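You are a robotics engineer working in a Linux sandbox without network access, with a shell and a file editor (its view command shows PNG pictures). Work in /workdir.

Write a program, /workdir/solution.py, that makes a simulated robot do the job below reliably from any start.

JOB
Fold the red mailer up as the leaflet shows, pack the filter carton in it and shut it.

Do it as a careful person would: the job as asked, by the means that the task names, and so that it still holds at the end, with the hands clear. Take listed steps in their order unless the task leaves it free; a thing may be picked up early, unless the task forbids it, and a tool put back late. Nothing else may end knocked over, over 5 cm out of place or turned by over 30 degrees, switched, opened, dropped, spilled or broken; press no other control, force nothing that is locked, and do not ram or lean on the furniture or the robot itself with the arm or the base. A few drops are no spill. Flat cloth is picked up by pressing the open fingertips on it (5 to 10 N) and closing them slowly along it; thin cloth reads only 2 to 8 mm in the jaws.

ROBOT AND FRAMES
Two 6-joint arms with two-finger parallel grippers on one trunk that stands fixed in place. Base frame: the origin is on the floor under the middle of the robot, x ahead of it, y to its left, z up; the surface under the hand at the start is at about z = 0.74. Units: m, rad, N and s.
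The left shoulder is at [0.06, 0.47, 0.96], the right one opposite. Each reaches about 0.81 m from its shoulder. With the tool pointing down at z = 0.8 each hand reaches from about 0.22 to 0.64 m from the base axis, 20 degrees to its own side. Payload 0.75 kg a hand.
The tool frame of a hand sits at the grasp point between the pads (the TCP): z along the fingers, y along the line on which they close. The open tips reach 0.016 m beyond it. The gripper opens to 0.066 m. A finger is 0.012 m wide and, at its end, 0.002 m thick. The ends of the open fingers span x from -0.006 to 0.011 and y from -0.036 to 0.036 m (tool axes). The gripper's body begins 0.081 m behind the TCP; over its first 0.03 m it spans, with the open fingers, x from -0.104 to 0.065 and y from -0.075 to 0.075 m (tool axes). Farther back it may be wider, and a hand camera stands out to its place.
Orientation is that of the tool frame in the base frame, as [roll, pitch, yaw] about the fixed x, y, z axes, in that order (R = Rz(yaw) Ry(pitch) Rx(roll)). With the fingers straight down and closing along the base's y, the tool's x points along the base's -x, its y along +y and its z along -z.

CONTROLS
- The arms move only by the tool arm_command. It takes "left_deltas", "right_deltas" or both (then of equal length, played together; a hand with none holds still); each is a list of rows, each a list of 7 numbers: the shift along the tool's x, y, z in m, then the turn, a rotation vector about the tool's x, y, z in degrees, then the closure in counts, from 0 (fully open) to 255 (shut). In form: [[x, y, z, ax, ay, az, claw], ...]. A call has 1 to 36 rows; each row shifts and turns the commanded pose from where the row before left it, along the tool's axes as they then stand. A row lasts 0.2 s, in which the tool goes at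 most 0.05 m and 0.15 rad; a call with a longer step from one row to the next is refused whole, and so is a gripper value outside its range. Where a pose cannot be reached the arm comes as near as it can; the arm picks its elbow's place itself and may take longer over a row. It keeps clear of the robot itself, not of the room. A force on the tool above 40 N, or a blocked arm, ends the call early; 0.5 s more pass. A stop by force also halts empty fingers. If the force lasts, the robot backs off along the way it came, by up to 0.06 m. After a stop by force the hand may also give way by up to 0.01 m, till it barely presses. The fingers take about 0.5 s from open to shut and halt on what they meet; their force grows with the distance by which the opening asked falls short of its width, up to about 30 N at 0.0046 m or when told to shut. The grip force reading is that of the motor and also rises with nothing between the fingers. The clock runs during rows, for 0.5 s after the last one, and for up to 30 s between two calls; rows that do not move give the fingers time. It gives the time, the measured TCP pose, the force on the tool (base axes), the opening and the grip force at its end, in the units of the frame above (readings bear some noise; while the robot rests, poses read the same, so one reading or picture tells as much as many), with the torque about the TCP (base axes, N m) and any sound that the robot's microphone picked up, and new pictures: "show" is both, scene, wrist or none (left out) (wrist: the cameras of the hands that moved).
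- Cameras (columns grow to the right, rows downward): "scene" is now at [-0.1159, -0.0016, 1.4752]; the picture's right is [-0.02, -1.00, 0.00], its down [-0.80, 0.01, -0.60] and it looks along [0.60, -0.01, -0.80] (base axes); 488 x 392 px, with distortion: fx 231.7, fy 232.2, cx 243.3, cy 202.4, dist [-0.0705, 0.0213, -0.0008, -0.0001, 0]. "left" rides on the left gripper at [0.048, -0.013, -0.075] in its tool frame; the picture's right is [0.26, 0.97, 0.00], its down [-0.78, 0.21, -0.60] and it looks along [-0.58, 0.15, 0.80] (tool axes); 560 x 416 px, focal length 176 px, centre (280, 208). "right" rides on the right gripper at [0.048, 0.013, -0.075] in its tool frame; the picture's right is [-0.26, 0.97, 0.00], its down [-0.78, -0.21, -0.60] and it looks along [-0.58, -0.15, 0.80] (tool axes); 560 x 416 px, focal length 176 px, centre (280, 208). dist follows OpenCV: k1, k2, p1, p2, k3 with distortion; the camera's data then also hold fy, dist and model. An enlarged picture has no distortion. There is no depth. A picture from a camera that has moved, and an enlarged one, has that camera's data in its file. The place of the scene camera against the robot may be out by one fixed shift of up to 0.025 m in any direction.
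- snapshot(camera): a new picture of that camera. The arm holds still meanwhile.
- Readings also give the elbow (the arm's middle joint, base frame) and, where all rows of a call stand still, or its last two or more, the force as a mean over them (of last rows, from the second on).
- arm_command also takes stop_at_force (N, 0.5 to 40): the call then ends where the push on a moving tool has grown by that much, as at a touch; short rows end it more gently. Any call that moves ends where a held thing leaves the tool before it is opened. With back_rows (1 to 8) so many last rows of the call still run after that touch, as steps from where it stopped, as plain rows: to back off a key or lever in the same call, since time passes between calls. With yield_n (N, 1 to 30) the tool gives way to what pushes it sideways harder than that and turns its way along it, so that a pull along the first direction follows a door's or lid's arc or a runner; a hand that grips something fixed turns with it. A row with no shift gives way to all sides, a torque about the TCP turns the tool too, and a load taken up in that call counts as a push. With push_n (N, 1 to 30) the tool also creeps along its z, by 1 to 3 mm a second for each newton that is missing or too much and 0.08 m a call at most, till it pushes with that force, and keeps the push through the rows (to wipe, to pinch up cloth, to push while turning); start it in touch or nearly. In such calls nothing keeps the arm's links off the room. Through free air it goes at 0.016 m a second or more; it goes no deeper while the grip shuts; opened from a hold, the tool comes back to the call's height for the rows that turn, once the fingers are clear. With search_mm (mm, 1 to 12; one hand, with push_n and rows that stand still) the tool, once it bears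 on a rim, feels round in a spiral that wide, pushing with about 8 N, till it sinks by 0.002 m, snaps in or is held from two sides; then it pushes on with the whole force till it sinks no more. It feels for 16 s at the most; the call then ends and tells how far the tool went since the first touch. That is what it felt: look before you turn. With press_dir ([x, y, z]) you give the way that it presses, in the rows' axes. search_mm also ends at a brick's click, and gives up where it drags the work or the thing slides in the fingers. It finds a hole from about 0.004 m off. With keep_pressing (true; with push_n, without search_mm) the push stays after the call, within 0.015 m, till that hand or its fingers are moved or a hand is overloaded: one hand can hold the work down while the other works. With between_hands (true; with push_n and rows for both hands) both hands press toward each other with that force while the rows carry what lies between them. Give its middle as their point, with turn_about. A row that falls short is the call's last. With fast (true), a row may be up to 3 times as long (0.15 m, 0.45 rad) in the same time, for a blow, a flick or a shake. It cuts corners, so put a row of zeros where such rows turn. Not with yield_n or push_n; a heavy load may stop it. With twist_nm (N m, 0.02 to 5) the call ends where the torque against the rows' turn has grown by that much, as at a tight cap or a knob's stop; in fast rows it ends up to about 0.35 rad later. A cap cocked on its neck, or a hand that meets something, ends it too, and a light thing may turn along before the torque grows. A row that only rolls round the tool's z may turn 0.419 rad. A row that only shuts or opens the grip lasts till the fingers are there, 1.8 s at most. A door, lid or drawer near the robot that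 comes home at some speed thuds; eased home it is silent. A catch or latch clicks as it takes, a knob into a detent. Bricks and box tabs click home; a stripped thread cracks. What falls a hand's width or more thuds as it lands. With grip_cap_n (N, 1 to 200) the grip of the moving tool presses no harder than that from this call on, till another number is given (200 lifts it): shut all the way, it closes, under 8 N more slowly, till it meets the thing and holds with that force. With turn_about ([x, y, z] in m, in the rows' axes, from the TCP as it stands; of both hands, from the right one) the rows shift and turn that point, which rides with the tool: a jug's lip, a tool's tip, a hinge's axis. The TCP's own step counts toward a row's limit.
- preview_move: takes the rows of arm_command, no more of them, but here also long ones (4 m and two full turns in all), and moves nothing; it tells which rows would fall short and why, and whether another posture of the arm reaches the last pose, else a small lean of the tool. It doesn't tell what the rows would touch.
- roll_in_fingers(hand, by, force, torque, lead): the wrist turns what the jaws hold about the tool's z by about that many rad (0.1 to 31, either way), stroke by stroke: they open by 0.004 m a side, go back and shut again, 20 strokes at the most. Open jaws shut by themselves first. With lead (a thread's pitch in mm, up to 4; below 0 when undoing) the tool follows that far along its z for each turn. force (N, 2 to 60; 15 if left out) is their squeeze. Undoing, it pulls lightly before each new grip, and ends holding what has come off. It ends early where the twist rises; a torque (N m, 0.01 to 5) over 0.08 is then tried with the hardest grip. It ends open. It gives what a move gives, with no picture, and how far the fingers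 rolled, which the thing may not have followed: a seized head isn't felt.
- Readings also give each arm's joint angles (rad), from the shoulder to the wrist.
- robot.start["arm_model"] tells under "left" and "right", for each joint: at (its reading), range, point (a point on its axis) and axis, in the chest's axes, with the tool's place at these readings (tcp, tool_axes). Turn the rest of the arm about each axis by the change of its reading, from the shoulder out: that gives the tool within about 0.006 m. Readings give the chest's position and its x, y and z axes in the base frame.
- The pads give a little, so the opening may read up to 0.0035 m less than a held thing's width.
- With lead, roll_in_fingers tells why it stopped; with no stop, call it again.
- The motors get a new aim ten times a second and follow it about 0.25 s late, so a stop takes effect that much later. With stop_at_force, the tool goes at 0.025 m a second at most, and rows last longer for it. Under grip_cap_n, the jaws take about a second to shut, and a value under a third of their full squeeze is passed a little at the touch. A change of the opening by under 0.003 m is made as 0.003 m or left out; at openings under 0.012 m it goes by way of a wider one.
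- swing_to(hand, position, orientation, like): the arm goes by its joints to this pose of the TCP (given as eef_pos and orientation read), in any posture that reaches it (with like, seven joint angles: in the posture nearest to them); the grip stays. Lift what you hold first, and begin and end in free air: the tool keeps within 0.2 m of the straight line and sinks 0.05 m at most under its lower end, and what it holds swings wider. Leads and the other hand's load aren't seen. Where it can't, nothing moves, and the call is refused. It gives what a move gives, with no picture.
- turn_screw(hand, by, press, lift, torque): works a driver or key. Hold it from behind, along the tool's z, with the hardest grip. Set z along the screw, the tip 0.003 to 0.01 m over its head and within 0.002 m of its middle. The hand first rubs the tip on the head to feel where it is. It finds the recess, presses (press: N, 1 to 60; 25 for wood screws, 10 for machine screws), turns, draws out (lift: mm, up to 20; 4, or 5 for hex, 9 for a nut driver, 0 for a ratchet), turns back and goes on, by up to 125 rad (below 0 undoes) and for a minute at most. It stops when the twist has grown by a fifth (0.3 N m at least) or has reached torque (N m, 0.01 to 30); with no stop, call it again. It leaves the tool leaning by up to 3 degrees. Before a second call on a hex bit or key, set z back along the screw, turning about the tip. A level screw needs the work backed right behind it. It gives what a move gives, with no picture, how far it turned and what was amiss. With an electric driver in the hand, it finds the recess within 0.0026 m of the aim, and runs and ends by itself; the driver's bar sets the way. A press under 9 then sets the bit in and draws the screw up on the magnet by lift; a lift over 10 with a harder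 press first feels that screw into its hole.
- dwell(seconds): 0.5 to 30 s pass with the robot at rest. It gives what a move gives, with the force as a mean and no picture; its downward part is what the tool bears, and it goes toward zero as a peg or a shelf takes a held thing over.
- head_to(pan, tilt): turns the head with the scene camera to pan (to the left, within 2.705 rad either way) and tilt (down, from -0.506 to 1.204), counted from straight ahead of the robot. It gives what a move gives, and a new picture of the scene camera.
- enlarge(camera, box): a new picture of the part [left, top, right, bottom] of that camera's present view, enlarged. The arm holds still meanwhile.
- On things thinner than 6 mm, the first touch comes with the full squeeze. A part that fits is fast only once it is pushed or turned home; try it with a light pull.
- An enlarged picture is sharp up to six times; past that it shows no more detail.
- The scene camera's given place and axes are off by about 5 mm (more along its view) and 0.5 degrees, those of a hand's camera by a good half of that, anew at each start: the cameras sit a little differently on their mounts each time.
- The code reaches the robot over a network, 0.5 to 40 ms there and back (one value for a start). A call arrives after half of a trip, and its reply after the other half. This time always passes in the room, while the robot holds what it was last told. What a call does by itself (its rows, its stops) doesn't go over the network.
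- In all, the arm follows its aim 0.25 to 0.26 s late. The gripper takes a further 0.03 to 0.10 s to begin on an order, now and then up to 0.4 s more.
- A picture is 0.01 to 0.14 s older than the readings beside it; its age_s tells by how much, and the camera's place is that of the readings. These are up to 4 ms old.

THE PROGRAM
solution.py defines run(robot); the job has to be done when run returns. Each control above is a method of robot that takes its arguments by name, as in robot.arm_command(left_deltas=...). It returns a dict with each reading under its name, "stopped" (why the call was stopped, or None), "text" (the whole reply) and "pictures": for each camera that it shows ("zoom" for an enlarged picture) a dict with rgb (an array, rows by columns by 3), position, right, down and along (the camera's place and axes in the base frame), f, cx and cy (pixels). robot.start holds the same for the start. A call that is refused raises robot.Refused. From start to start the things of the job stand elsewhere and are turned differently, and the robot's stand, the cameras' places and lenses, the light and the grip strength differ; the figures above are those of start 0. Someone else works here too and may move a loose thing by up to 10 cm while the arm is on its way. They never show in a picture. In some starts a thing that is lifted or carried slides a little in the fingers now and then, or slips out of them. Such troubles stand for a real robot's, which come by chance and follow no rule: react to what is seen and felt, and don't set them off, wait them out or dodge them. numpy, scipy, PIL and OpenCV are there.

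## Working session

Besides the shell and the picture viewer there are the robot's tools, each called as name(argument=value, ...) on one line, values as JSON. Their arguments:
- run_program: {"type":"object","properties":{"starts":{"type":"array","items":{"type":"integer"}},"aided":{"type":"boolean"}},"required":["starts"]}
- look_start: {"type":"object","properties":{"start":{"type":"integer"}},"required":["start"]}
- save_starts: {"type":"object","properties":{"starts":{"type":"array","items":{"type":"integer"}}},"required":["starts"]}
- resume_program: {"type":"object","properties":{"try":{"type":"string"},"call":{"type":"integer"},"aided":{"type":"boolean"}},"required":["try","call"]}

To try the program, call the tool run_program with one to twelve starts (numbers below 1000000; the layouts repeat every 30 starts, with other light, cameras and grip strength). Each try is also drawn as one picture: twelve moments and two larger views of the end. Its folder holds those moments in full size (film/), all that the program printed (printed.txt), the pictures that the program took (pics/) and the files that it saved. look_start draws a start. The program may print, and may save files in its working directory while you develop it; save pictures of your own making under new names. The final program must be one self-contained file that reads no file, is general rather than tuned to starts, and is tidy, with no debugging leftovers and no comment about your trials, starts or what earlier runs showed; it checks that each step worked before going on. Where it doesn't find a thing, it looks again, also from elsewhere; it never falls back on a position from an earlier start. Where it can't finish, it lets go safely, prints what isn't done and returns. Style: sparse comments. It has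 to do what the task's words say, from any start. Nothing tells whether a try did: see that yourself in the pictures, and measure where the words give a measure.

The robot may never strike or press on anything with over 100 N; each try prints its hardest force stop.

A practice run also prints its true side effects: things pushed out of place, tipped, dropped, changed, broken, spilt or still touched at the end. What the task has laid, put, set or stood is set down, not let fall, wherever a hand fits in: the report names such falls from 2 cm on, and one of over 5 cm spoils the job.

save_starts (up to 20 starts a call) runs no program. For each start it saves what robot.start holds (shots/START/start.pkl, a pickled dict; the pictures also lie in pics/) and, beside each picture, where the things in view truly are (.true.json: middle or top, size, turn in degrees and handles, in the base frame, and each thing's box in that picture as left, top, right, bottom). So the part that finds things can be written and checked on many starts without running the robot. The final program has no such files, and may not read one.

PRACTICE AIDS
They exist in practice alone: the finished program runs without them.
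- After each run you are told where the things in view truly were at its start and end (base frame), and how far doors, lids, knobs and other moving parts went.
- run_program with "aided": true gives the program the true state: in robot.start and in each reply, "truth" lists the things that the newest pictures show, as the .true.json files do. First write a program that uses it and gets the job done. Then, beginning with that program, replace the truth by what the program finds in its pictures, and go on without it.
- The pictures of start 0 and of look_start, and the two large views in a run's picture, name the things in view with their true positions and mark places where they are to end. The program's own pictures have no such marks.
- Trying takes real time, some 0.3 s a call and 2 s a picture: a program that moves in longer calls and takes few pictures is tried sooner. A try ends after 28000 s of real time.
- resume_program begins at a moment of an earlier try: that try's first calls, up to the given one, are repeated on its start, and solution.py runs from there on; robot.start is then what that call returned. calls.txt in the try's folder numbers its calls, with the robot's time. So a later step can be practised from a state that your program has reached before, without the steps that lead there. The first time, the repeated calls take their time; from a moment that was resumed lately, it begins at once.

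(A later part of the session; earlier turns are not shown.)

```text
truly, at the end (base frame, m): red mailer middle [0.397, 0.018, 0.741], turned -92.0 degrees; red mailer inside top [0.401, 0.018, 0.743], turned -92.0 degrees; red mailer left wall top middle [0.401, 0.103, 0.795], turned to 81.9 degrees (shut 90.0, open 0.0); red mailer left front ear middle [0.371, 0.104, 0.767], turned to 89.4 degrees (shut 90.0, open 0.0); red mailer right wall top middle [0.394, -0.067, 0.795], turned to 81.8 degrees (shut 90.0, open 0.0); red mailer left outer wall middle [0.401, 0.107, 0.768], turned to 89.5 degrees (shut 90.0, open 0.0); red mailer left inner wall middle [0.401, 0.099, 0.77], turned to 97.2 degrees (shut 90.0, open 0.0); red mailer left lid wing middle [0.401, 0.095, 0.773], turned to 88.8 degrees (shut 90.0, open 0.0); red mailer right front ear middle [0.365, -0.066, 0.767], turned to 89.4 degrees (shut 90.0, open 0.0); red mailer right outer wall middle [0.394, -0.07, 0.768], turned to 89.5 degrees (shut 90.0, open 0.0); red mailer left back ear middle [0.429, 0.102, 0.766], turned to 89.4 degrees (shut 90.0, open 0.0); red mailer right inner wall middle [0.394, -0.063, 0.77], turned to 97.3 degrees (shut 90.0, open 0.0); red mailer right lid wing middle [0.395, -0.059, 0.773], turned to 89.3 degrees (shut 90.0, open 0.0); hair towel middle [0.426, 0.526, 0.763], its own corners [[0.406, 0.517, 0.745], [0.532, 0.429, 0.748], [0.517, 0.61, 0.745], [0.315, 0.662, 0.745]], 33% lying open; red mailer right back ear middle [0.423, -0.068, 0.766], turned to 89.4 degrees (shut 90.0, open 0.0); red mailer front wall middle [0.346, 0.02, 0.768], turned to 89.3 degrees (shut 90.0, open 0.0)
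truly, parts that move: red mailer left outer wall turns from 90 (shut) to 0 (open) degrees: -0 at the start, -0.1 to 90.2 on the way, 89.5 at the end; red mailer left wall top turns from 90 (shut) to 0 (open) degrees: -0 at the start, -0.1 to 86.8 on the way, 81.9 at the end; red mailer left back ear turns from 90 (shut) to 0 (open) degrees: 0 at the start, -9.7 to 147.8 on the way, 89.4 at the end; red mailer left inner wall turns from 90 (shut) to 0 (open) degrees: -0 at the start, -0.1 to 108.9 on the way, 97.2 at the end; red mailer left front ear turns from 90 (shut) to 0 (open) degrees: -0 at the start, -13.6 to 145.9 on the way, 89.4 at the end; red mailer back wall turns from 90 (shut) to 0 (open) degrees: -0 at the start, -0.1 to 140.8 on the way, 91.2 at the end; red mailer left lid wing turns from 90 (shut) to 0 (open) degrees: 0 at the start, 0 to 147.2 on the way, 88.8 at the end; red mailer front wall turns from 90 (shut) to 0 (open) degrees: 0 at the start, 0 to 141.2 on the way, 89.3 at the end
stages done; robot s 883.1

start 10: the program ran to its end; ended at 885 s after 358 calls; force stops 0; side effects: none; picture: runs/056_start10/film.png
truly, at the start (base frame, m): red mailer middle [0.38, 0.038, 0.741], turned -65.0 degrees; filter carton middle [0.49, -0.276, 0.754], turned -47.0 degrees; red mailer inside top [0.383, 0.04, 0.743], turned -65.0 degrees; red mailer left back ear middle [0.403, 0.168, 0.741], turned to 0.0 degrees (shut 90.0, open 0.0); red mailer left outer wall middle [0.33, 0.142, 0.741], turned to -0.0 degrees (shut 90.0, open 0.0); red mailer left wall top middle [0.317, 0.169, 0.741], turned to -0.0 degrees (shut 90.0, open 0.0); red mailer left inner wall middle [0.305, 0.195, 0.741], turned to -0.0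 degrees (shut 90.0, open 0.0); red mailer left lid wing middle [0.478, 0.192, 0.741], turned to 0.0 degrees (shut 90.0, open 0.0); red mailer back wall middle [0.45, 0.072, 0.741], turned to -0.0 degrees (shut 90.0, open 0.0); red mailer left front ear middle [0.264, 0.102, 0.741], turned to -0.0 degrees (shut 90.0, open 0.0); red mailer lid middle [0.519, 0.105, 0.741], turned to -0.0 degrees (shut 90.0, open 0.0); red mailer front wall middle [0.309, 0.005, 0.741], turned to 0.0 degrees (shut 90.0, open 0.0); red mailer tuck flap middle [0.585, 0.136, 0.741], turned to -0.0 degrees (shut 90.0, open 0.0); red mailer right back ear middle [0.495, -0.026, 0.741], turned to 0.0 degrees (shut 90.0, open 0.0); red mailer right lid wing middle [0.561, 0.018, 0.741], turned to 0.0 degrees (shut 90.0, open 0.0); red mailer right outer wall middle [0.429, -0.066, 0.741], turned to -0.0 degrees (shut 90.0, open 0.0)
truly, at the end (base frame, m): red mailer middle [0.405, 0.01, 0.741], turned -91.0 degrees; filter carton middle [0.412, 0.012, 0.757], turned -1.0 degrees; red mailer inside top [0.409, 0.009, 0.743], turned -91.0 degrees; red mailer left wall top middle [0.407, 0.095, 0.795], turned to 83.3 degrees (shut 90.0, open 0.0); red mailer right wall top middle [0.404, -0.076, 0.795], turned to 82.8 degrees (shut 90.0, open 0.0); hair towel middle [0.426, 0.476, 0.763], its own corners [[0.406, 0.467, 0.745], [0.532, 0.379, 0.748], [0.517, 0.56, 0.745], [0.315, 0.612, 0.745]], 33% lying open; red mailer left front ear middle [0.377, 0.095, 0.767], turned to 89.4 degrees (shut 90.0, open 0.0); red mailer left outer wall middle [0.407, 0.098, 0.768], turned to 89.5 degrees (shut 90.0, open 0.0); red mailer right front ear middle [0.375, -0.075, 0.767], turned to 89.4 degrees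 (shut 90.0, open 0.0); red mailer left inner wall middle [0.406, 0.091, 0.77], turned to 95.9 degrees (shut 90.0, open 0.0); red mailer left lid wing middle [0.407, 0.087, 0.773], turned to 89.1 degrees (shut 90.0, open 0.0); red mailer right outer wall middle [0.404, -0.079, 0.768], turned to 89.5 degrees (shut 90.0, open 0.0); red mailer right inner wall middle [0.404, -0.072, 0.77], turned to 96.4 degrees (shut 90.0, open 0.0); red mailer right lid wing middle [0.405, -0.068, 0.773], turned to 89.9 degrees (shut 90.0, open 0.0); red mailer left back ear middle [0.435, 0.094, 0.766], turned to 89.4 degrees (shut 90.0, open 0.0); red mailer right back ear middle [0.433, -0.076, 0.766], turned to 89.4 degrees (shut 90.0, open 0.0)
truly, parts that move: red mailer left back ear turns from 90 (shut) to 0 (open) degrees: 0 at the start, -13.3 to 145.8 on the way, 89.4 at the end; red mailer left outer wall turns from 90 (shut) to 0 (open) degrees: -0 at the start, -0 to 90.4 on the way, 89.5 at the end; red mailer left wall top turns from 90 (shut) to 0 (open) degrees: -0 at the start, -0.1 to 93.2 on the way, 83.3 at the end; red mailer left inner wall turns from 90 (shut) to 0 (open) degrees: -0 at the start, -0.1 to 107.6 on the way, 95.9 at the end; red mailer left lid wing turns from 90 (shut) to 0 (open) degrees: 0 at the start, 0 to 149.6 on the way, 89.1 at the end; red mailer back wall turns from 90 (shut) to 0 (open) degrees: -0 at the start, -0 to 142.5 on the way, 91.2 at the end; red mailer left front ear turns from 90 (shut) to 0 (open) degrees: -0 at the start, -16.8 to 144.8 on the way, 89.4 at the end; red mailer lid turns from 90 (shut) to 0 (open) degrees: -0 at the start, -5 to 91.5 on the way, 91.5 at the end
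stages done; robot s 884.8

start 11: the program ran to its end; ended at 894 s after 370 calls; force stops 0; side effects: none; picture: runs/056_start11/film.png
truly, at the start (base frame, m): red mailer middle [0.344, -0.007, 0.741], turned -95.0 degrees; filter carton middle [0.462, -0.269, 0.754], turned 82.0 degrees; red mailer inside top [0.348, -0.007, 0.743], turned -95.0 degrees; red mailer left outer wall middle [0.354, 0.108, 0.741], turned to -0.0 degrees (shut 90.0, open 0.0); red mailer left wall top middle [0.356, 0.138, 0.741], turned to -0.0 degrees (shut 90.0, open 0.0); red mailer left front ear middle [0.277, 0.107, 0.741], turned to -0.0 degrees (shut 90.0, open 0.0); red mailer left inner wall middle [0.359, 0.167, 0.741], turned to -0.0 degrees (shut 90.0, open 0.0); red mailer left back ear middle [0.429, 0.094, 0.741], turned to 0.0 degrees (shut 90.0, open 0.0); red mailer front wall middle [0.266, 0.0, 0.741], turned to 0.0 degrees (shut 90.0, open 0.0); red mailer back wall middle [0.422, -0.013, 0.741], turned to -0.0 degrees (shut 90.0, open 0.0); red mailer right inner wall middle [0.329, -0.18, 0.741], turned to -0.0 degrees (shut 90.0, open 0.0); red mailer left lid wing middle [0.507, 0.076, 0.741], turned to 0.0 degrees (shut 90.0, open 0.0); red mailer right wall top middle [0.331, -0.151, 0.741], turned to -0.0 degrees (shut 90.0, open 0.0); red mailer lid middle [0.498, -0.02, 0.741], turned to -0.0 degrees (shut 90.0, open 0.0); red mailer right back ear middle [0.411, -0.12, 0.741], turned to 0.0 degrees (shut 90.0, open 0.0); red mailer right outer wall middle [0.334, -0.121, 0.741], turned to -0.0 degrees (shut 90.0, open 0.0)
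truly, at the end (base frame, m): red mailer middle [0.4, 0.008, 0.741], turned -88.0 degrees; filter carton middle [0.409, 0.009, 0.757], turned 2.0 degrees; red mailer inside top [0.404, 0.008, 0.743], turned -88.0 degrees; hair towel middle [0.326, 0.476, 0.763], its own corners [[0.306, 0.467, 0.745], [0.432, 0.379, 0.748], [0.417, 0.56, 0.745], [0.215, 0.612, 0.745]], 33% lying open; red mailer left wall top middle [0.397, 0.093, 0.795], turned to 84.3 degrees (shut 90.0, open 0.0); red mailer left front ear middle [0.367, 0.092, 0.767], turned to 89.4 degrees (shut 90.0, open 0.0); red mailer left outer wall middle [0.397, 0.097, 0.768], turned to 89.5 degrees (shut 90.0, open 0.0); red mailer right wall top middle [0.403, -0.077, 0.795], turned to 82.1 degrees (shut 90.0, open 0.0); red mailer left inner wall middle [0.397, 0.09, 0.769], turned to 94.9 degrees (shut 90.0, open 0.0); red mailer left lid wing middle [0.398, 0.086, 0.773], turned to 88.8 degrees (shut 90.0, open 0.0); red mailer right front ear middle [0.373, -0.078, 0.767], turned to 89.4 degrees (shut 90.0, open 0.0); red mailer left back ear middle [0.426, 0.094, 0.766], turned to 89.4 degrees (shut 90.0, open 0.0); red mailer right outer wall middle [0.403, -0.08, 0.768], turned to 89.5 degrees (shut 90.0, open 0.0); red mailer right inner wall middle [0.402, -0.073, 0.77], turned to 97.1 degrees (shut 90.0, open 0.0); red mailer right lid wing middle [0.403, -0.068, 0.773], turned to 90.8 degrees (shut 90.0, open 0.0); red mailer right back ear middle [0.431, -0.076, 0.766], turned to 89.4 degrees (shut 90.0, open 0.0)
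truly, parts that move: red mailer left outer wall turns from 90 (shut) to 0 (open) degrees: -0 at the start, -0.1 to 90.3 on the way, 89.5 at the end; red mailer left wall top turns from 90 (shut) to 0 (open) degrees: -0 at the start, -0 to 92.5 on the way, 84.3 at the end; red mailer left front ear turns from 90 (shut) to 0 (open) degrees: -0 at the start, -12.4 to 147.5 on the way, 89.4 at the end; red mailer left inner wall turns from 90 (shut) to 0 (open) degrees: -0 at the start, -0 to 106.3 on the way, 94.9 at the end; red mailer left back ear turns from 90 (shut) to 0 (open) degrees: 0 at the start, -14.4 to 147.2 on the way, 89.4 at the end; red mailer front wall turns from 90 (shut) to 0 (open) degrees: 0 at the start, 0 to 140.6 on the way, 89.3 at the end; red mailer back wall turns from 90 (shut) to 0 (open) degrees: -0 at the start, -0.1 to 143 on the way, 91.2 at the end; red mailer right inner wall turns from 90 (shut) to 0 (open) degrees: -0 at the start, -0 to 110.1 on the way, 97.1 at the end
stages done; robot s 893.8

start 13: the program ran to its end; ended at 905 s after 376 calls; force stops 0; side effects: none; picture: runs/056_start13/film.png
truly, at the start (base frame, m): red mailer middle [0.401, -0.014, 0.741], turned 135.0 degrees; filter carton middle [0.397, -0.32, 0.754], turned 63.0 degrees; red mailer inside top [0.398, -0.017, 0.743], turned 135.0 degrees; red mailer right outer wall middle [0.319, 0.067, 0.741], turned to -0.0 degrees (shut 90.0, open 0.0); red mailer right wall top middle [0.298, 0.088, 0.741], turned to -0.0 degrees (shut 90.0, open 0.0); red mailer right front ear middle [0.378, 0.116, 0.741], turned to -0.0 degrees (shut 90.0, open 0.0); red mailer right inner wall middle [0.277, 0.108, 0.741], turned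 to -0.0 degrees (shut 90.0, open 0.0); red mailer right back ear middle [0.271, 0.007, 0.741], turned to 0.0 degrees (shut 90.0, open 0.0); red mailer front wall middle [0.455, 0.042, 0.741], turned to 0.0 degrees (shut 90.0, open 0.0); red mailer left lid wing middle [0.361, -0.192, 0.741], turned to 0.0 degrees (shut 90.0, open 0.0); red mailer back wall middle [0.346, -0.07, 0.741], turned to -0.0 degrees (shut 90.0, open 0.0); red mailer left back ear middle [0.424, -0.144, 0.741], turned to 0.0 degrees (shut 90.0, open 0.0); red mailer lid middle [0.293, -0.124, 0.741], turned to -0.0 degrees (shut 90.0, open 0.0); red mailer tuck flap middle [0.242, -0.176, 0.741], turned to -0.0 degrees (shut 90.0, open 0.0); red mailer right lid wing middle [0.224, -0.057, 0.741], turned to -0.0 degrees (shut 90.0, open 0.0); red mailer left front ear middle [0.531, -0.034, 0.741], turned to -0.0 degrees (shut 90.0, open 0.0)
truly, at the end (base frame, m): red mailer middle [0.393, 0.02, 0.741], turned -92.0 degrees; red mailer inside top [0.397, 0.02, 0.743], turned -92.0 degrees; red mailer left wall top middle [0.396, 0.105, 0.795], turned to 83.5 degrees (shut 90.0, open 0.0); red mailer left front ear middle [0.366, 0.106, 0.767], turned to 89.4 degrees (shut 90.0, open 0.0); red mailer right wall top middle [0.39, -0.065, 0.795], turned to 84.3 degrees (shut 90.0, open 0.0); red mailer left outer wall middle [0.396, 0.108, 0.768], turned to 89.5 degrees (shut 90.0, open 0.0); red mailer left inner wall middle [0.395, 0.101, 0.77], turned to 95.7 degrees (shut 90.0, open 0.0); red mailer right front ear middle [0.36, -0.064, 0.767], turned to 89.4 degrees (shut 90.0, open 0.0); red mailer left lid wing middle [0.396, 0.097, 0.773], turned to 88.8 degrees (shut 90.0, open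 0.0); red mailer right outer wall middle [0.39, -0.069, 0.768], turned to 89.5 degrees (shut 90.0, open 0.0); red mailer right inner wall middle [0.39, -0.062, 0.769], turned to 94.8 degrees (shut 90.0, open 0.0); red mailer right lid wing middle [0.391, -0.058, 0.773], turned to 89.1 degrees (shut 90.0, open 0.0); red mailer left back ear middle [0.424, 0.104, 0.766], turned to 89.4 degrees (shut 90.0, open 0.0); hair towel middle [0.476, 0.476, 0.763], its own corners [[0.456, 0.467, 0.745], [0.582, 0.379, 0.748], [0.567, 0.56, 0.745], [0.365, 0.612, 0.745]], 33% lying open; red mailer front wall middle [0.341, 0.022, 0.768], turned to 89.3 degrees (shut 90.0, open 0.0); red mailer lid middle [0.393, 0.02, 0.792], turned to 91.5 degrees (shut 90.0, open 0.0)
truly, parts that move: red mailer right outer wall turns from 90 (shut) to 0 (open) degrees: -0 at the start, -0.2 to 89.8 on the way, 89.5 at the end; red mailer right wall top turns from 90 (shut) to 0 (open) degrees: -0 at the start, -0 to 98.7 on the way, 84.3 at the end; red mailer right front ear turns from 90 (shut) to 0 (open) degrees: -0 at the start, -13.9 to 141.1 on the way, 89.4 at the end; red mailer right inner wall turns from 90 (shut) to 0 (open) degrees: -0 at the start, -0 to 106.2 on the way, 94.8 at the end; red mailer right back ear turns from 90 (shut) to 0 (open) degrees: 0 at the start, -13 to 141.1 on the way, 89.4 at the end; red mailer front wall turns from 90 (shut) to 0 (open) degrees: 0 at the start, 0 to 141.4 on the way, 89.3 at the end; red mailer left lid wing turns from 90 (shut) to 0 (open) degrees: 0 at the start, 0 to 148.7 on the way, 88.8 at the end; red mailer back wall turns from 90 (shut) to 0 (open) degrees: -0 at the start, -0.1 to 142.3 on the way, 91.2 at the end
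stages done; robot s 905.0

start 14: the program ran to its end; ended at 894 s after 368 calls; force stops 0; side effects: none; picture: runs/056_start14/film.png
truly, at the start (base frame, m): red mailer middle [0.335, -0.039, 0.741], turned -98.0 degrees; filter carton middle [0.474, -0.262, 0.754], turned 90.0 degrees; red mailer inside top [0.339, -0.04, 0.743], turned -98.0 degrees; red mailer left front ear middle [0.275, 0.078, 0.741], turned to -0.0 degrees (shut 90.0, open 0.0); red mailer left outer wall middle [0.352, 0.075, 0.741], turned to -0.0 degrees (shut 90.0, open 0.0); red mailer left wall top middle [0.356, 0.104, 0.741], turned to -0.0 degrees (shut 90.0, open 0.0); red mailer front wall middle [0.258, -0.028, 0.741], turned to 0.0 degrees (shut 90.0, open 0.0); red mailer left inner wall middle [0.36, 0.133, 0.741], turned to -0.0 degrees (shut 90.0, open 0.0); red mailer left back ear middle [0.426, 0.056, 0.741], turned to 0.0 degrees (shut 90.0, open 0.0); red mailer right inner wall middle [0.311, -0.211, 0.741], turned to -0.0 degrees (shut 90.0, open 0.0); red mailer right back ear middle [0.396, -0.156, 0.741], turned to 0.0 degrees (shut 90.0, open 0.0); red mailer right wall top middle [0.315, -0.182, 0.741], turned to -0.0 degrees (shut 90.0, open 0.0); red mailer back wall middle [0.413, -0.05, 0.741], turned to -0.0 degrees (shut 90.0, open 0.0); red mailer right outer wall middle [0.319, -0.153, 0.741], turned to -0.0 degrees (shut 90.0, open 0.0); red mailer right lid wing middle [0.475, -0.156, 0.741], turned to 0.0 degrees (shut 90.0, open 0.0); red mailer right front ear middle [0.244, -0.134, 0.741], turned to -0.0 degrees (shut 90.0, open 0.0)
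truly, at the end (base frame, m): red mailer middle [0.402, 0.012, 0.741], turned -91.0 degrees; filter carton middle [0.409, 0.015, 0.757], turned -2.0 degrees; red mailer inside top [0.406, 0.012, 0.743], turned -91.0 degrees; hair towel middle [0.376, 0.476, 0.763], its own corners [[0.356, 0.467, 0.745], [0.482, 0.379, 0.748], [0.467, 0.56, 0.745], [0.265, 0.612, 0.745]], 33% lying open; red mailer left wall top middle [0.403, 0.097, 0.795], turned to 82.9 degrees (shut 90.0, open 0.0); red mailer left front ear middle [0.374, 0.097, 0.767], turned to 89.4 degrees (shut 90.0, open 0.0); red mailer right wall top middle [0.401, -0.073, 0.795], turned to 85.0 degrees (shut 90.0, open 0.0); red mailer left outer wall middle [0.404, 0.1, 0.768], turned to 89.5 degrees (shut 90.0, open 0.0); red mailer left inner wall middle [0.403, 0.093, 0.77], turned to 96.2 degrees (shut 90.0, open 0.0); red mailer left lid wing middle [0.404, 0.089, 0.773], turned to 90.5 degrees (shut 90.0, open 0.0); red mailer right front ear middle [0.372, -0.073, 0.767], turned to 89.4 degrees (shut 90.0, open 0.0); red mailer right outer wall middle [0.401, -0.077, 0.768], turned to 89.5 degrees (shut 90.0, open 0.0); red mailer left back ear middle [0.432, 0.096, 0.766], turned to 89.4 degrees (shut 90.0, open 0.0); red mailer right inner wall middle [0.401, -0.07, 0.769], turned to 94.2 degrees (shut 90.0, open 0.0); red mailer right lid wing middle [0.402, -0.065, 0.773], turned to 89.3 degrees (shut 90.0, open 0.0); red mailer right back ear middle [0.43, -0.074, 0.766], turned to 89.4 degrees (shut 90.0, open 0.0)
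truly, parts that move: red mailer left front ear turns from 90 (shut) to 0 (open) degrees: -0 at the start, -11.9 to 146.1 on the way, 89.4 at the end; red mailer left outer wall turns from 90 (shut) to 0 (open) degrees: -0 at the start, -0 to 90.4 on the way, 89.5 at the end; red mailer left wall top turns from 90 (shut) to 0 (open) degrees: -0 at the start, -0.1 to 92.7 on the way, 82.9 at the end; red mailer front wall turns from 90 (shut) to 0 (open) degrees: 0 at the start, 0 to 140.4 on the way, 89.3 at the end; red mailer left inner wall turns from 90 (shut) to 0 (open) degrees: -0 at the start, -0.1 to 108.4 on the way, 96.2 at the end; red mailer left back ear turns from 90 (shut) to 0 (open) degrees: 0 at the start, -15.3 to 148 on the way, 89.4 at the end; red mailer right inner wall turns from 90 (shut) to 0 (open) degrees: -0 at the start, -0 to 102.3 on the way, 94.2 at the end; red mailer right back ear turns from 90 (shut) to 0 (open) degrees: 0 at the start, -15.3 to 142.8 on the way, 89.4 at the end
stages done; robot s 894.4

start 15: the program ran to its end; ended at 940 s after 396 calls; force stops 0; side effects: none; picture: runs/056_start15/film.png
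truly, at the start (base frame, m): red mailer middle [0.34, -0.021, 0.741], turned -110.0 degrees; filter carton middle [0.438, -0.249, 0.754], turned -47.0 degrees; red mailer inside top [0.344, -0.022, 0.743], turned -110.0 degrees; red mailer left outer wall middle [0.38, 0.087, 0.741], turned to -0.0 degrees (shut 90.0, open 0.0); red mailer left front ear middle [0.306, 0.106, 0.741], turned to -0.0 degrees (shut 90.0, open 0.0); red mailer left wall top middle [0.391, 0.115, 0.741], turned to -0.0 degrees (shut 90.0, open 0.0); red mailer left inner wall middle [0.401, 0.142, 0.741], turned to -0.0 degrees (shut 90.0, open 0.0); red mailer left back ear middle [0.449, 0.053, 0.741], turned to 0.0 degrees (shut 90.0, open 0.0); red mailer front wall middle [0.267, 0.006, 0.741], turned to 0.0 degrees (shut 90.0, open 0.0); red mailer right back ear middle [0.374, -0.148, 0.741], turned to 0.0 degrees (shut 90.0, open 0.0); red mailer right lid wing middle [0.452, -0.165, 0.741], turned to 0.0 degrees (shut 90.0, open 0.0); red mailer back wall middle [0.413, -0.048, 0.741], turned to -0.0 degrees (shut 90.0, open 0.0); red mailer right inner wall middle [0.279, -0.184, 0.741], turned to 0.0 degrees (shut 90.0, open 0.0); red mailer right wall top middle [0.289, -0.157, 0.741], turned to -0.0 degrees (shut 90.0, open 0.0); red mailer right outer wall middle [0.3, -0.129, 0.741], turned to -0.0 degrees (shut 90.0, open 0.0); red mailer left lid wing middle [0.519, 0.015, 0.741], turned to 0.0 degrees (shut 90.0, open 0.0)
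truly, at the end (base frame, m): red mailer middle [0.398, 0.013, 0.741], turned -92.0 degrees; filter carton middle [0.406, 0.015, 0.757], turned -2.0 degrees; red mailer inside top [0.402, 0.013, 0.743], turned -92.0 degrees; red mailer left wall top middle [0.401, 0.098, 0.795], turned to 81.9 degrees (shut 90.0, open 0.0); red mailer left front ear middle [0.372, 0.099, 0.767], turned to 89.4 degrees (shut 90.0, open 0.0); red mailer right wall top middle [0.396, -0.072, 0.795], turned to 81.7 degrees (shut 90.0, open 0.0); red mailer left outer wall middle [0.401, 0.102, 0.768], turned to 89.5 degrees (shut 90.0, open 0.0); red mailer left inner wall middle [0.401, 0.095, 0.77], turned to 97.2 degrees (shut 90.0, open 0.0); red mailer left lid wing middle [0.402, 0.091, 0.773], turned to 88.8 degrees (shut 90.0, open 0.0); red mailer right front ear middle [0.366, -0.071, 0.767], turned to 89.4 degrees (shut 90.0, open 0.0); red mailer right outer wall middle [0.396, -0.075, 0.768], turned to 89.5 degrees (shut 90.0, open 0.0); red mailer left back ear middle [0.43, 0.097, 0.766], turned to 89.5 degrees (shut 90.0, open 0.0); red mailer right inner wall middle [0.396, -0.068, 0.77], turned to 97.4 degrees (shut 90.0, open 0.0); red mailer right lid wing middle [0.397, -0.064, 0.773], turned to 88.8 degrees (shut 90.0, open 0.0); red mailer right back ear middle [0.425, -0.073, 0.766], turned to 89.5 degrees (shut 90.0, open 0.0); hair towel middle [0.426, 0.526, 0.763], its own corners [[0.406, 0.517, 0.745], [0.532, 0.429, 0.748], [0.517, 0.61, 0.745], [0.315, 0.662, 0.745]], 33% lying open
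truly, parts that move: red mailer left outer wall turns from 90 (shut) to 0 (open) degrees: -0 at the start, -0 to 90.2 on the way, 89.5 at the end; red mailer left front ear turns from 90 (shut) to 0 (open) degrees: -0 at the start, -12.7 to 147.5 on the way, 89.4 at the end; red mailer left wall top turns from 90 (shut) to 0 (open) degrees: -0 at the start, -0.1 to 91.4 on the way, 81.9 at the end; red mailer left inner wall turns from 90 (shut) to 0 (open) degrees: -0 at the start, -0.1 to 110.4 on the way, 97.2 at the end; red mailer left back ear turns from 90 (shut) to 0 (open) degrees: 0 at the start, -11.7 to 146.7 on the way, 89.5 at the end; red mailer front wall turns from 90 (shut) to 0 (open) degrees: 0 at the start, 0 to 140.8 on the way, 89.3 at the end; red mailer right back ear turns from 90 (shut) to 0 (open) degrees: 0 at the start, -11.7 to 141.2 on the way, 89.5 at the end; red mailer right lid wing turns from 90 (shut) to 0 (open) degrees: 0 at the start, -2.2 to 149.1 on the way, 88.8 at the end
stages done; robot s 939.8

start 16: the program ran to its end; ended at 869 s after 347 calls; force stops 0; side effects: none; picture: runs/056_start16/film.png
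truly, at the start (base frame, m): red mailer middle [0.411, -0.02, 0.741], turned -26.0 degrees; filter carton middle [0.45, -0.255, 0.754], turned 43.0 degrees; red mailer inside top [0.413, -0.017, 0.743], turned -26.0 degrees; red mailer left wall top middle [0.281, 0.044, 0.741], turned to -0.0 degrees (shut 90.0, open 0.0); red mailer left outer wall middle [0.308, 0.031, 0.741], turned to -0.0 degrees (shut 90.0, open 0.0); red mailer left inner wall middle [0.255, 0.057, 0.741], turned to -0.0 degrees (shut 90.0, open 0.0); red mailer left back ear middle [0.349, 0.096, 0.741], turned to 0.0 degrees (shut 90.0, open 0.0); red mailer left front ear middle [0.281, -0.041, 0.741], turned to -0.0 degrees (shut 90.0, open 0.0); red mailer back wall middle [0.445, 0.05, 0.741], turned to -0.0 degrees (shut 90.0, open 0.0); red mailer left lid wing middle [0.394, 0.162, 0.741], turned to 0.0 degrees (shut 90.0, open 0.0); red mailer front wall middle [0.376, -0.09, 0.741], turned to 0.0 degrees (shut 90.0, open 0.0); red mailer right front ear middle [0.473, -0.136, 0.741], turned to -0.0 degrees (shut 90.0, open 0.0); red mailer lid middle [0.479, 0.118, 0.741], turned to -0.0 degrees (shut 90.0, open 0.0); red mailer right outer wall middle [0.514, -0.071, 0.741], turned to -0.0 degrees (shut 90.0, open 0.0); red mailer right back ear middle [0.541, 0.001, 0.741], turned to 0.0 degrees (shut 90.0, open 0.0); red mailer tuck flap middle [0.512, 0.183, 0.741], turned to -0.0 degrees (shut 90.0, open 0.0)
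truly, at the end (base frame, m): red mailer middle [0.414, 0.019, 0.741], turned -91.0 degrees; filter carton middle [0.422, 0.02, 0.757], turned -1.0 degrees; red mailer inside top [0.418, 0.019, 0.743], turned -91.0 degrees; red mailer left wall top middle [0.415, 0.104, 0.795], turned to 84.6 degrees (shut 90.0, open 0.0); red mailer left front ear middle [0.386, 0.105, 0.767], turned to 89.4 degrees (shut 90.0, open 0.0); hair towel middle [0.326, 0.526, 0.763], its own corners [[0.306, 0.517, 0.745], [0.432, 0.429, 0.748], [0.417, 0.61, 0.745], [0.215, 0.662, 0.745]], 33% lying open; red mailer right wall top middle [0.413, -0.066, 0.795], turned to 85.3 degrees (shut 90.0, open 0.0); red mailer left outer wall middle [0.415, 0.108, 0.768], turned to 89.5 degrees (shut 90.0, open 0.0); red mailer left inner wall middle [0.415, 0.101, 0.769], turned to 94.6 degrees (shut 90.0, open 0.0); red mailer left lid wing middle [0.416, 0.096, 0.773], turned to 89.6 degrees (shut 90.0, open 0.0); red mailer right front ear middle [0.383, -0.066, 0.767], turned to 89.4 degrees (shut 90.0, open 0.0); red mailer right outer wall middle [0.413, -0.069, 0.768], turned to 89.5 degrees (shut 90.0, open 0.0); red mailer right inner wall middle [0.413, -0.062, 0.769], turned to 93.9 degrees (shut 90.0, open 0.0); red mailer right lid wing middle [0.413, -0.058, 0.773], turned to 90.3 degrees (shut 90.0, open 0.0); red mailer right back ear middle [0.441, -0.066, 0.766], turned to 89.4 degrees (shut 90.0, open 0.0); red mailer front wall middle [0.362, 0.02, 0.768], turned to 89.2 degrees (shut 90.0, open 0.0)
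truly, parts that move: red mailer left wall top turns from 90 (shut) to 0 (open) degrees: -0 at the start, -0.1 to 91.7 on the way, 84.6 at the end; red mailer left outer wall turns from 90 (shut) to 0 (open) degrees: -0 at the start, -0 to 90 on the way, 89.5 at the end; red mailer left inner wall turns from 90 (shut) to 0 (open) degrees: -0 at the start, -0.1 to 107.4 on the way, 94.6 at the end; red mailer left back ear turns from 90 (shut) to 0 (open) degrees: 0 at the start, -13.1 to 149 on the way, 89.4 at the end; red mailer left front ear turns from 90 (shut) to 0 (open) degrees: -0 at the start, -9.2 to 145.2 on the way, 89.4 at the end; red mailer back wall turns from 90 (shut) to 0 (open) degrees: -0 at the start, -0.1 to 142.4 on the way, 91.3 at the end; red mailer left lid wing turns from 90 (shut) to 0 (open) degrees: 0 at the start, 0 to 150.4 on the way, 89.6 at the end; red mailer front wall turns from 90 (shut) to 0 (open) degrees: 0 at the start, 0 to 139.1 on the way, 89.2 at the end
stages done; robot s 868.6

start 17: the program ran to its end; ended at 885 s after 364 calls; force stops 0; side effects: none; picture: runs/056_start17/film.png
truly, at the start (base frame, m): red mailer middle [0.332, -0.039, 0.741], turned -86.0 degrees; filter carton middle [0.472, -0.243, 0.754], turned 105.0 degrees; red mailer inside top [0.336, -0.039, 0.743], turned -86.0 degrees; red mailer left outer wall middle [0.325, 0.076, 0.741], turned to -0.0 degrees (shut 90.0, open 0.0); red mailer left wall top middle [0.323, 0.105, 0.741], turned to -0.0 degrees (shut 90.0, open 0.0); red mailer left back ear middle [0.402, 0.073, 0.741], turned to 0.0 degrees (shut 90.0, open 0.0); red mailer left inner wall middle [0.321, 0.134, 0.741], turned to -0.0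 degrees (shut 90.0, open 0.0); red mailer left front ear middle [0.249, 0.063, 0.741], turned to -0.0 degrees (shut 90.0, open 0.0); red mailer back wall middle [0.41, -0.034, 0.741], turned to -0.0 degrees (shut 90.0, open 0.0); red mailer left lid wing middle [0.481, 0.067, 0.741], turned to 0.0 degrees (shut 90.0, open 0.0); red mailer front wall middle [0.255, -0.044, 0.741], turned to 0.0 degrees (shut 90.0, open 0.0); red mailer lid middle [0.486, -0.029, 0.741], turned to -0.0 degrees (shut 90.0, open 0.0); red mailer right inner wall middle [0.343, -0.213, 0.741], turned to -0.0 degrees (shut 90.0, open 0.0); red mailer right back ear middle [0.415, -0.141, 0.741], turned to 0.0 degrees (shut 90.0, open 0.0); red mailer right outer wall middle [0.339, -0.154, 0.741], turned to -0.0 degrees (shut 90.0, open 0.0); red mailer right wall top middle [0.341, -0.184, 0.741], turned to -0.0 degrees (shut 90.0, open 0.0)
truly, at the end (base frame, m): red mailer middle [0.401, 0.01, 0.741], turned -90.0 degrees; filter carton middle [0.407, 0.012, 0.757], turned 180.0 degrees; red mailer inside top [0.405, 0.01, 0.743], turned -90.0 degrees; red mailer left wall top middle [0.4, 0.095, 0.795], turned to 83.9 degrees (shut 90.0, open 0.0); red mailer left front ear middle [0.371, 0.095, 0.767], turned to 89.4 degrees (shut 90.0, open 0.0); red mailer right wall top middle [0.401, -0.076, 0.795], turned to 82.7 degrees (shut 90.0, open 0.0); red mailer left outer wall middle [0.4, 0.098, 0.768], turned to 89.5 degrees (shut 90.0, open 0.0); red mailer right front ear middle [0.372, -0.076, 0.767], turned to 89.4 degrees (shut 90.0, open 0.0); red mailer left inner wall middle [0.4, 0.091, 0.77], turned to 95.2 degrees (shut 90.0, open 0.0); red mailer left lid wing middle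 [0.401, 0.087, 0.773], turned to 90.3 degrees (shut 90.0, open 0.0); red mailer right outer wall middle [0.401, -0.079, 0.768], turned to 89.5 degrees (shut 90.0, open 0.0); hair towel middle [0.376, 0.526, 0.763], its own corners [[0.356, 0.517, 0.745], [0.482, 0.429, 0.748], [0.467, 0.61, 0.745], [0.265, 0.662, 0.745]], 33% lying open; red mailer right inner wall middle [0.401, -0.072, 0.77], turned to 96.5 degrees (shut 90.0, open 0.0); red mailer right lid wing middle [0.402, -0.067, 0.773], turned to 91.0 degrees (shut 90.0, open 0.0); red mailer left back ear middle [0.429, 0.095, 0.766], turned to 89.4 degrees (shut 90.0, open 0.0); red mailer right back ear middle [0.43, -0.075, 0.766], turned to 89.4 degrees (shut 90.0, open 0.0)
truly, parts that move: red mailer left outer wall turns from 90 (shut) to 0 (open) degrees: -0 at the start, -0 to 90.2 on the way, 89.5 at the end; red mailer left wall top turns from 90 (shut) to 0 (open) degrees: -0 at the start, -0 to 90.8 on the way, 83.9 at the end; red mailer left back ear turns from 90 (shut) to 0 (open) degrees: 0 at the start, -11.9 to 148.7 on the way, 89.4 at the end; red mailer left inner wall turns from 90 (shut) to 0 (open) degrees: -0 at the start, -0 to 107 on the way, 95.2 at the end; red mailer left front ear turns from 90 (shut) to 0 (open) degrees: -0 at the start, -11.2 to 146.9 on the way, 89.4 at the end; red mailer back wall turns from 90 (shut) to 0 (open) degrees: -0 at the start, -0.1 to 141.9 on the way, 91.2 at the end; red mailer left lid wing turns from 90 (shut) to 0 (open) degrees: 0 at the start, 0 to 151.4 on the way, 90.3 at the end; red mailer front wall turns from 90 (shut) to 0 (open) degrees: 0 at the start, 0 to 140.1 on the way, 89.3 at the end
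stages done; robot s 885.3

start 19: the program ran to its end; ended at 849 s after 324 calls; force stops 0; side effects: none; picture: runs/056_start19/film.png
truly, at the start (base frame, m): red mailer middle [0.371, -0.014, 0.741], turned -3.0 degrees; filter carton middle [0.377, -0.326, 0.754], turned 134.0 degrees; red mailer inside top [0.372, -0.01, 0.743], turned -3.0 degrees; red mailer back wall middle [0.375, 0.065, 0.741], turned to -0.0 degrees (shut 90.0, open 0.0); red mailer lid middle [0.379, 0.141, 0.741], turned to -0.0 degrees (shut 90.0, open 0.0); red mailer left back ear middle [0.268, 0.068, 0.741], turned to 0.0 degrees (shut 90.0, open 0.0); red mailer left lid wing middle [0.283, 0.146, 0.741], turned to 0.0 degrees (shut 90.0, open 0.0); red mailer left outer wall middle [0.257, -0.008, 0.741], turned to -0.0 degrees (shut 90.0, open 0.0); red mailer right back ear middle [0.482, 0.058, 0.741], turned to 0.0 degrees (shut 90.0, open 0.0); red mailer right lid wing middle [0.475, 0.137, 0.741], turned to 0.0 degrees (shut 90.0, open 0.0); red mailer tuck flap middle [0.383, 0.213, 0.741], turned to -0.0 degrees (shut 90.0, open 0.0); red mailer left wall top middle [0.227, -0.006, 0.741], turned to -0.0 degrees (shut 90.0, open 0.0); red mailer right outer wall middle [0.486, -0.019, 0.741], turned to -0.0 degrees (shut 90.0, open 0.0); red mailer front wall middle [0.368, -0.091, 0.741], turned to 0.0 degrees (shut 90.0, open 0.0); red mailer left inner wall middle [0.198, -0.005, 0.741], turned to -0.0 degrees (shut 90.0, open 0.0); red mailer left front ear middle [0.26, -0.085, 0.741], turned to -0.0 degrees (shut 90.0, open 0.0)
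truly, at the end (base frame, m): red mailer middle [0.4, 0.021, 0.741], turned -93.0 degrees; red mailer inside top [0.404, 0.021, 0.743], turned -93.0 degrees; hair towel middle [0.376, 0.426, 0.763], its own corners [[0.356, 0.417, 0.745], [0.482, 0.329, 0.748], [0.467, 0.51, 0.745], [0.265, 0.562, 0.745]], 33% lying open; red mailer left wall top middle [0.404, 0.106, 0.795], turned to 85.4 degrees (shut 90.0, open 0.0); red mailer left front ear middle [0.374, 0.107, 0.767], turned to 89.4 degrees (shut 90.0, open 0.0); red mailer right wall top middle [0.396, -0.064, 0.795], turned to 82.9 degrees (shut 90.0, open 0.0); red mailer left outer wall middle [0.404, 0.11, 0.768], turned to 89.5 degrees (shut 90.0, open 0.0); red mailer left inner wall middle [0.404, 0.102, 0.769], turned to 93.8 degrees (shut 90.0, open 0.0); red mailer left lid wing middle [0.404, 0.098, 0.773], turned to 88.8 degrees (shut 90.0, open 0.0); red mailer right front ear middle [0.367, -0.063, 0.767], turned to 89.4 degrees (shut 90.0, open 0.0); red mailer right outer wall middle [0.396, -0.067, 0.768], turned to 89.5 degrees (shut 90.0, open 0.0); red mailer right inner wall middle [0.396, -0.06, 0.77], turned to 96.3 degrees (shut 90.0, open 0.0); red mailer right lid wing middle [0.397, -0.056, 0.773], turned to 89.3 degrees (shut 90.0, open 0.0); red mailer right back ear middle [0.425, -0.065, 0.766], turned to 89.4 degrees (shut 90.0, open 0.0); red mailer front wall middle [0.348, 0.023, 0.768], turned to 89.3 degrees (shut 90.0, open 0.0); red mailer tuck flap middle [0.351, 0.023, 0.767], turned to 88.0 degrees (shut 90.0, open 0.0)
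truly, parts that move: red mailer back wall turns from 90 (shut) to 0 (open) degrees: -0 at the start, -0.2 to 142.7 on the way, 91.2 at the end; red mailer lid turns from 90 (shut) to 0 (open) degrees: -0 at the start, -4.9 to 91.5 on the way, 91.5 at the end; red mailer left back ear turns from 90 (shut) to 0 (open) degrees: 0 at the start, -13.8 to 146.5 on the way, 89.4 at the end; red mailer left lid wing turns from 90 (shut) to 0 (open) degrees: 0 at the start, 0 to 148.6 on the way, 88.8 at the end; red mailer left outer wall turns from 90 (shut) to 0 (open) degrees: -0 at the start, -0 to 90.4 on the way, 89.5 at the end; red mailer right back ear turns from 90 (shut) to 0 (open) degrees: 0 at the start, -13.8 to 141.4 on the way, 89.4 at the end; red mailer right lid wing turns from 90 (shut) to 0 (open) degrees: 0 at the start, -1.6 to 149.9 on the way, 89.3 at the end; red mailer tuck flap turns from 90 (shut) to 0 (open) degrees: -0 at the start, -0 to 115.9 on the way, 88 at the end
stages done; robot s 849.4

start 9: the program ran to its end; ended at 880 s after 365 calls; force stops 0; side effects: none; picture: runs/056_start9/film.png
truly, at the start (base frame, m): red mailer middle [0.4, -0.072, 0.741], turned 54.0 degrees; filter carton middle [0.502, -0.257, 0.754], turned 96.0 degrees; red mailer inside top [0.396, -0.07, 0.743], turned 54.0 degrees; red mailer lid middle [0.274, 0.018, 0.741], turned to -0.0 degrees (shut 90.0, open 0.0); red mailer back wall middle [0.336, -0.026, 0.741], turned to -0.0 degrees (shut 90.0, open 0.0); red mailer tuck flap middle [0.215, 0.06, 0.741], turned to -0.0 degrees (shut 90.0, open 0.0); red mailer right lid wing middle [0.329, 0.097, 0.741], turned to 0.0 degrees (shut 90.0, open 0.0); red mailer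 left front ear middle [0.4, -0.204, 0.741], turned to -0.0 degrees (shut 90.0, open 0.0); red mailer left lid wing middle [0.217, -0.06, 0.741], turned to 0.0 degrees (shut 90.0, open 0.0); red mailer right back ear middle [0.4, 0.06, 0.741], turned to 0.0 degrees (shut 90.0, open 0.0); red mailer left back ear middle [0.275, -0.115, 0.741], turned to 0.0 degrees (shut 90.0, open 0.0); red mailer left inner wall middle [0.298, -0.213, 0.741], turned to 0.0 degrees (shut 90.0, open 0.0); red mailer left wall top middle [0.315, -0.19, 0.741], turned to 0.0 degrees (shut 90.0, open 0.0); red mailer right outer wall middle [0.466, 0.022, 0.741], turned to -0.0 degrees (shut 90.0, open 0.0); red mailer left outer wall middle [0.333, -0.165, 0.741], turned to -0.0 degrees (shut 90.0, open 0.0); red mailer right wall top middle [0.484, 0.046, 0.741], turned to -0.0 degrees (shut 90.0, open 0.0)
truly, at the end (base frame, m): red mailer middle [0.392, 0.019, 0.741], turned -94.0 degrees; filter carton middle [0.4, 0.019, 0.757], turned 174.0 degrees; red mailer inside top [0.396, 0.019, 0.743], turned -94.0 degrees; red mailer left wall top middle [0.399, 0.104, 0.795], turned to 82.3 degrees (shut 90.0, open 0.0); red mailer left front ear middle [0.369, 0.106, 0.767], turned to 89.4 degrees (shut 90.0, open 0.0); red mailer right wall top middle [0.386, -0.066, 0.795], turned to 84.2 degrees (shut 90.0, open 0.0); red mailer left outer wall middle [0.399, 0.107, 0.768], turned to 89.5 degrees (shut 90.0, open 0.0); red mailer left inner wall middle [0.399, 0.1, 0.77], turned to 96.8 degrees (shut 90.0, open 0.0); red mailer left lid wing middle [0.399, 0.096, 0.773], turned to 90.4 degrees (shut 90.0, open 0.0); red mailer right front ear middle [0.356, -0.064, 0.767], turned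 to 89.4 degrees (shut 90.0, open 0.0); red mailer right outer wall middle [0.385, -0.069, 0.768], turned to 89.5 degrees (shut 90.0, open 0.0); red mailer right inner wall middle [0.386, -0.062, 0.769], turned to 95.0 degrees (shut 90.0, open 0.0); red mailer right lid wing middle [0.387, -0.058, 0.773], turned to 88.8 degrees (shut 90.0, open 0.0); red mailer left back ear middle [0.427, 0.102, 0.766], turned to 89.4 degrees (shut 90.0, open 0.0); red mailer right back ear middle [0.414, -0.068, 0.766], turned to 89.4 degrees (shut 90.0, open 0.0); hair towel middle [0.426, 0.526, 0.763], its own corners [[0.406, 0.517, 0.745], [0.532, 0.429, 0.748], [0.517, 0.61, 0.745], [0.315, 0.662, 0.745]], 33% lying open
truly, parts that move: red mailer lid turns from 90 (shut) to 0 (open) degrees: -0 at the start, -5.2 to 91.5 on the way, 91.5 at the end; red mailer back wall turns from 90 (shut) to 0 (open) degrees: -0 at the start, -0.1 to 142.3 on the way, 91.2 at the end; red mailer tuck flap turns from 90 (shut) to 0 (open) degrees: -0 at the start, -0 to 115.3 on the way, 88 at the end; red mailer right lid wing turns from 90 (shut) to 0 (open) degrees: 0 at the start, -3.7 to 147.5 on the way, 88.8 at the end; red mailer left front ear turns from 90 (shut) to 0 (open) degrees: -0 at the start, -11.8 to 146.5 on the way, 89.4 at the end; red mailer left lid wing turns from 90 (shut) to 0 (open) degrees: 0 at the start, 0 to 151.5 on the way, 90.4 at the end; red mailer right back ear turns from 90 (shut) to 0 (open) degrees: 0 at the start, -12.9 to 140.5 on the way, 89.4 at the end; red mailer left back ear turns from 90 (shut) to 0 (open) degrees: 0 at the start, -12.9 to 150.6 on the way, 89.4 at the end
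stages done; robot s 880.3
```

```bash
cd /workdir && cp -r src src_v4 && wc -l src/* && cat build.py && cat x.sh && ls runs | tail -30
```

```text
  107 src/a_base.py
  258 src/b_arm.py
  113 src/c_model.py
  320 src/d_vision.py
  204 src/e_bench.py
  145 src/g_hands.py
  213 src/h_walls.py
  153 src/i_lid.py
  127 src/j_job.py
 1640 total
import sys,glob,base64,zlib,pickle
src=''.join(open(f).read() for f in sorted(glob.glob('/workdir/src/*.py')))
if len(sys.argv)>1:
    src+=open('/workdir/dev/devlib.py').read()+open(sys.argv[1]).read()
    raw=open(sys.argv[2],'rb').read() if len(sys.argv)>2 else b''
    src+='\nSTATE=%r\n'%base64.b64encode(raw).decode()
    if raw: print('resume at call',pickle.loads(zlib.decompress(raw))[2])
compile(src,'solution.py','exec'); open('/workdir/solution.py','w').write(src)
#!/bin/bash
# x.sh dev/xN.py [ck]
cd /workdir; cat dev/xlib.py $1 > /tmp/x.py; python3 build.py /tmp/x.py $2
052_start19
053_start1
053_start13
053_start23
053_start6
054_start0
054_start12
054_start13
054_start18
054_start2
054_start23
054_start25
054_start3
054_start4
054_start5
054_start7
054_start9
055_start0
056_start1
056_start10
056_start11
056_start13
056_start14
056_start15
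056_start16
056_start17
056_start19
056_start6
056_start8
056_start9
```

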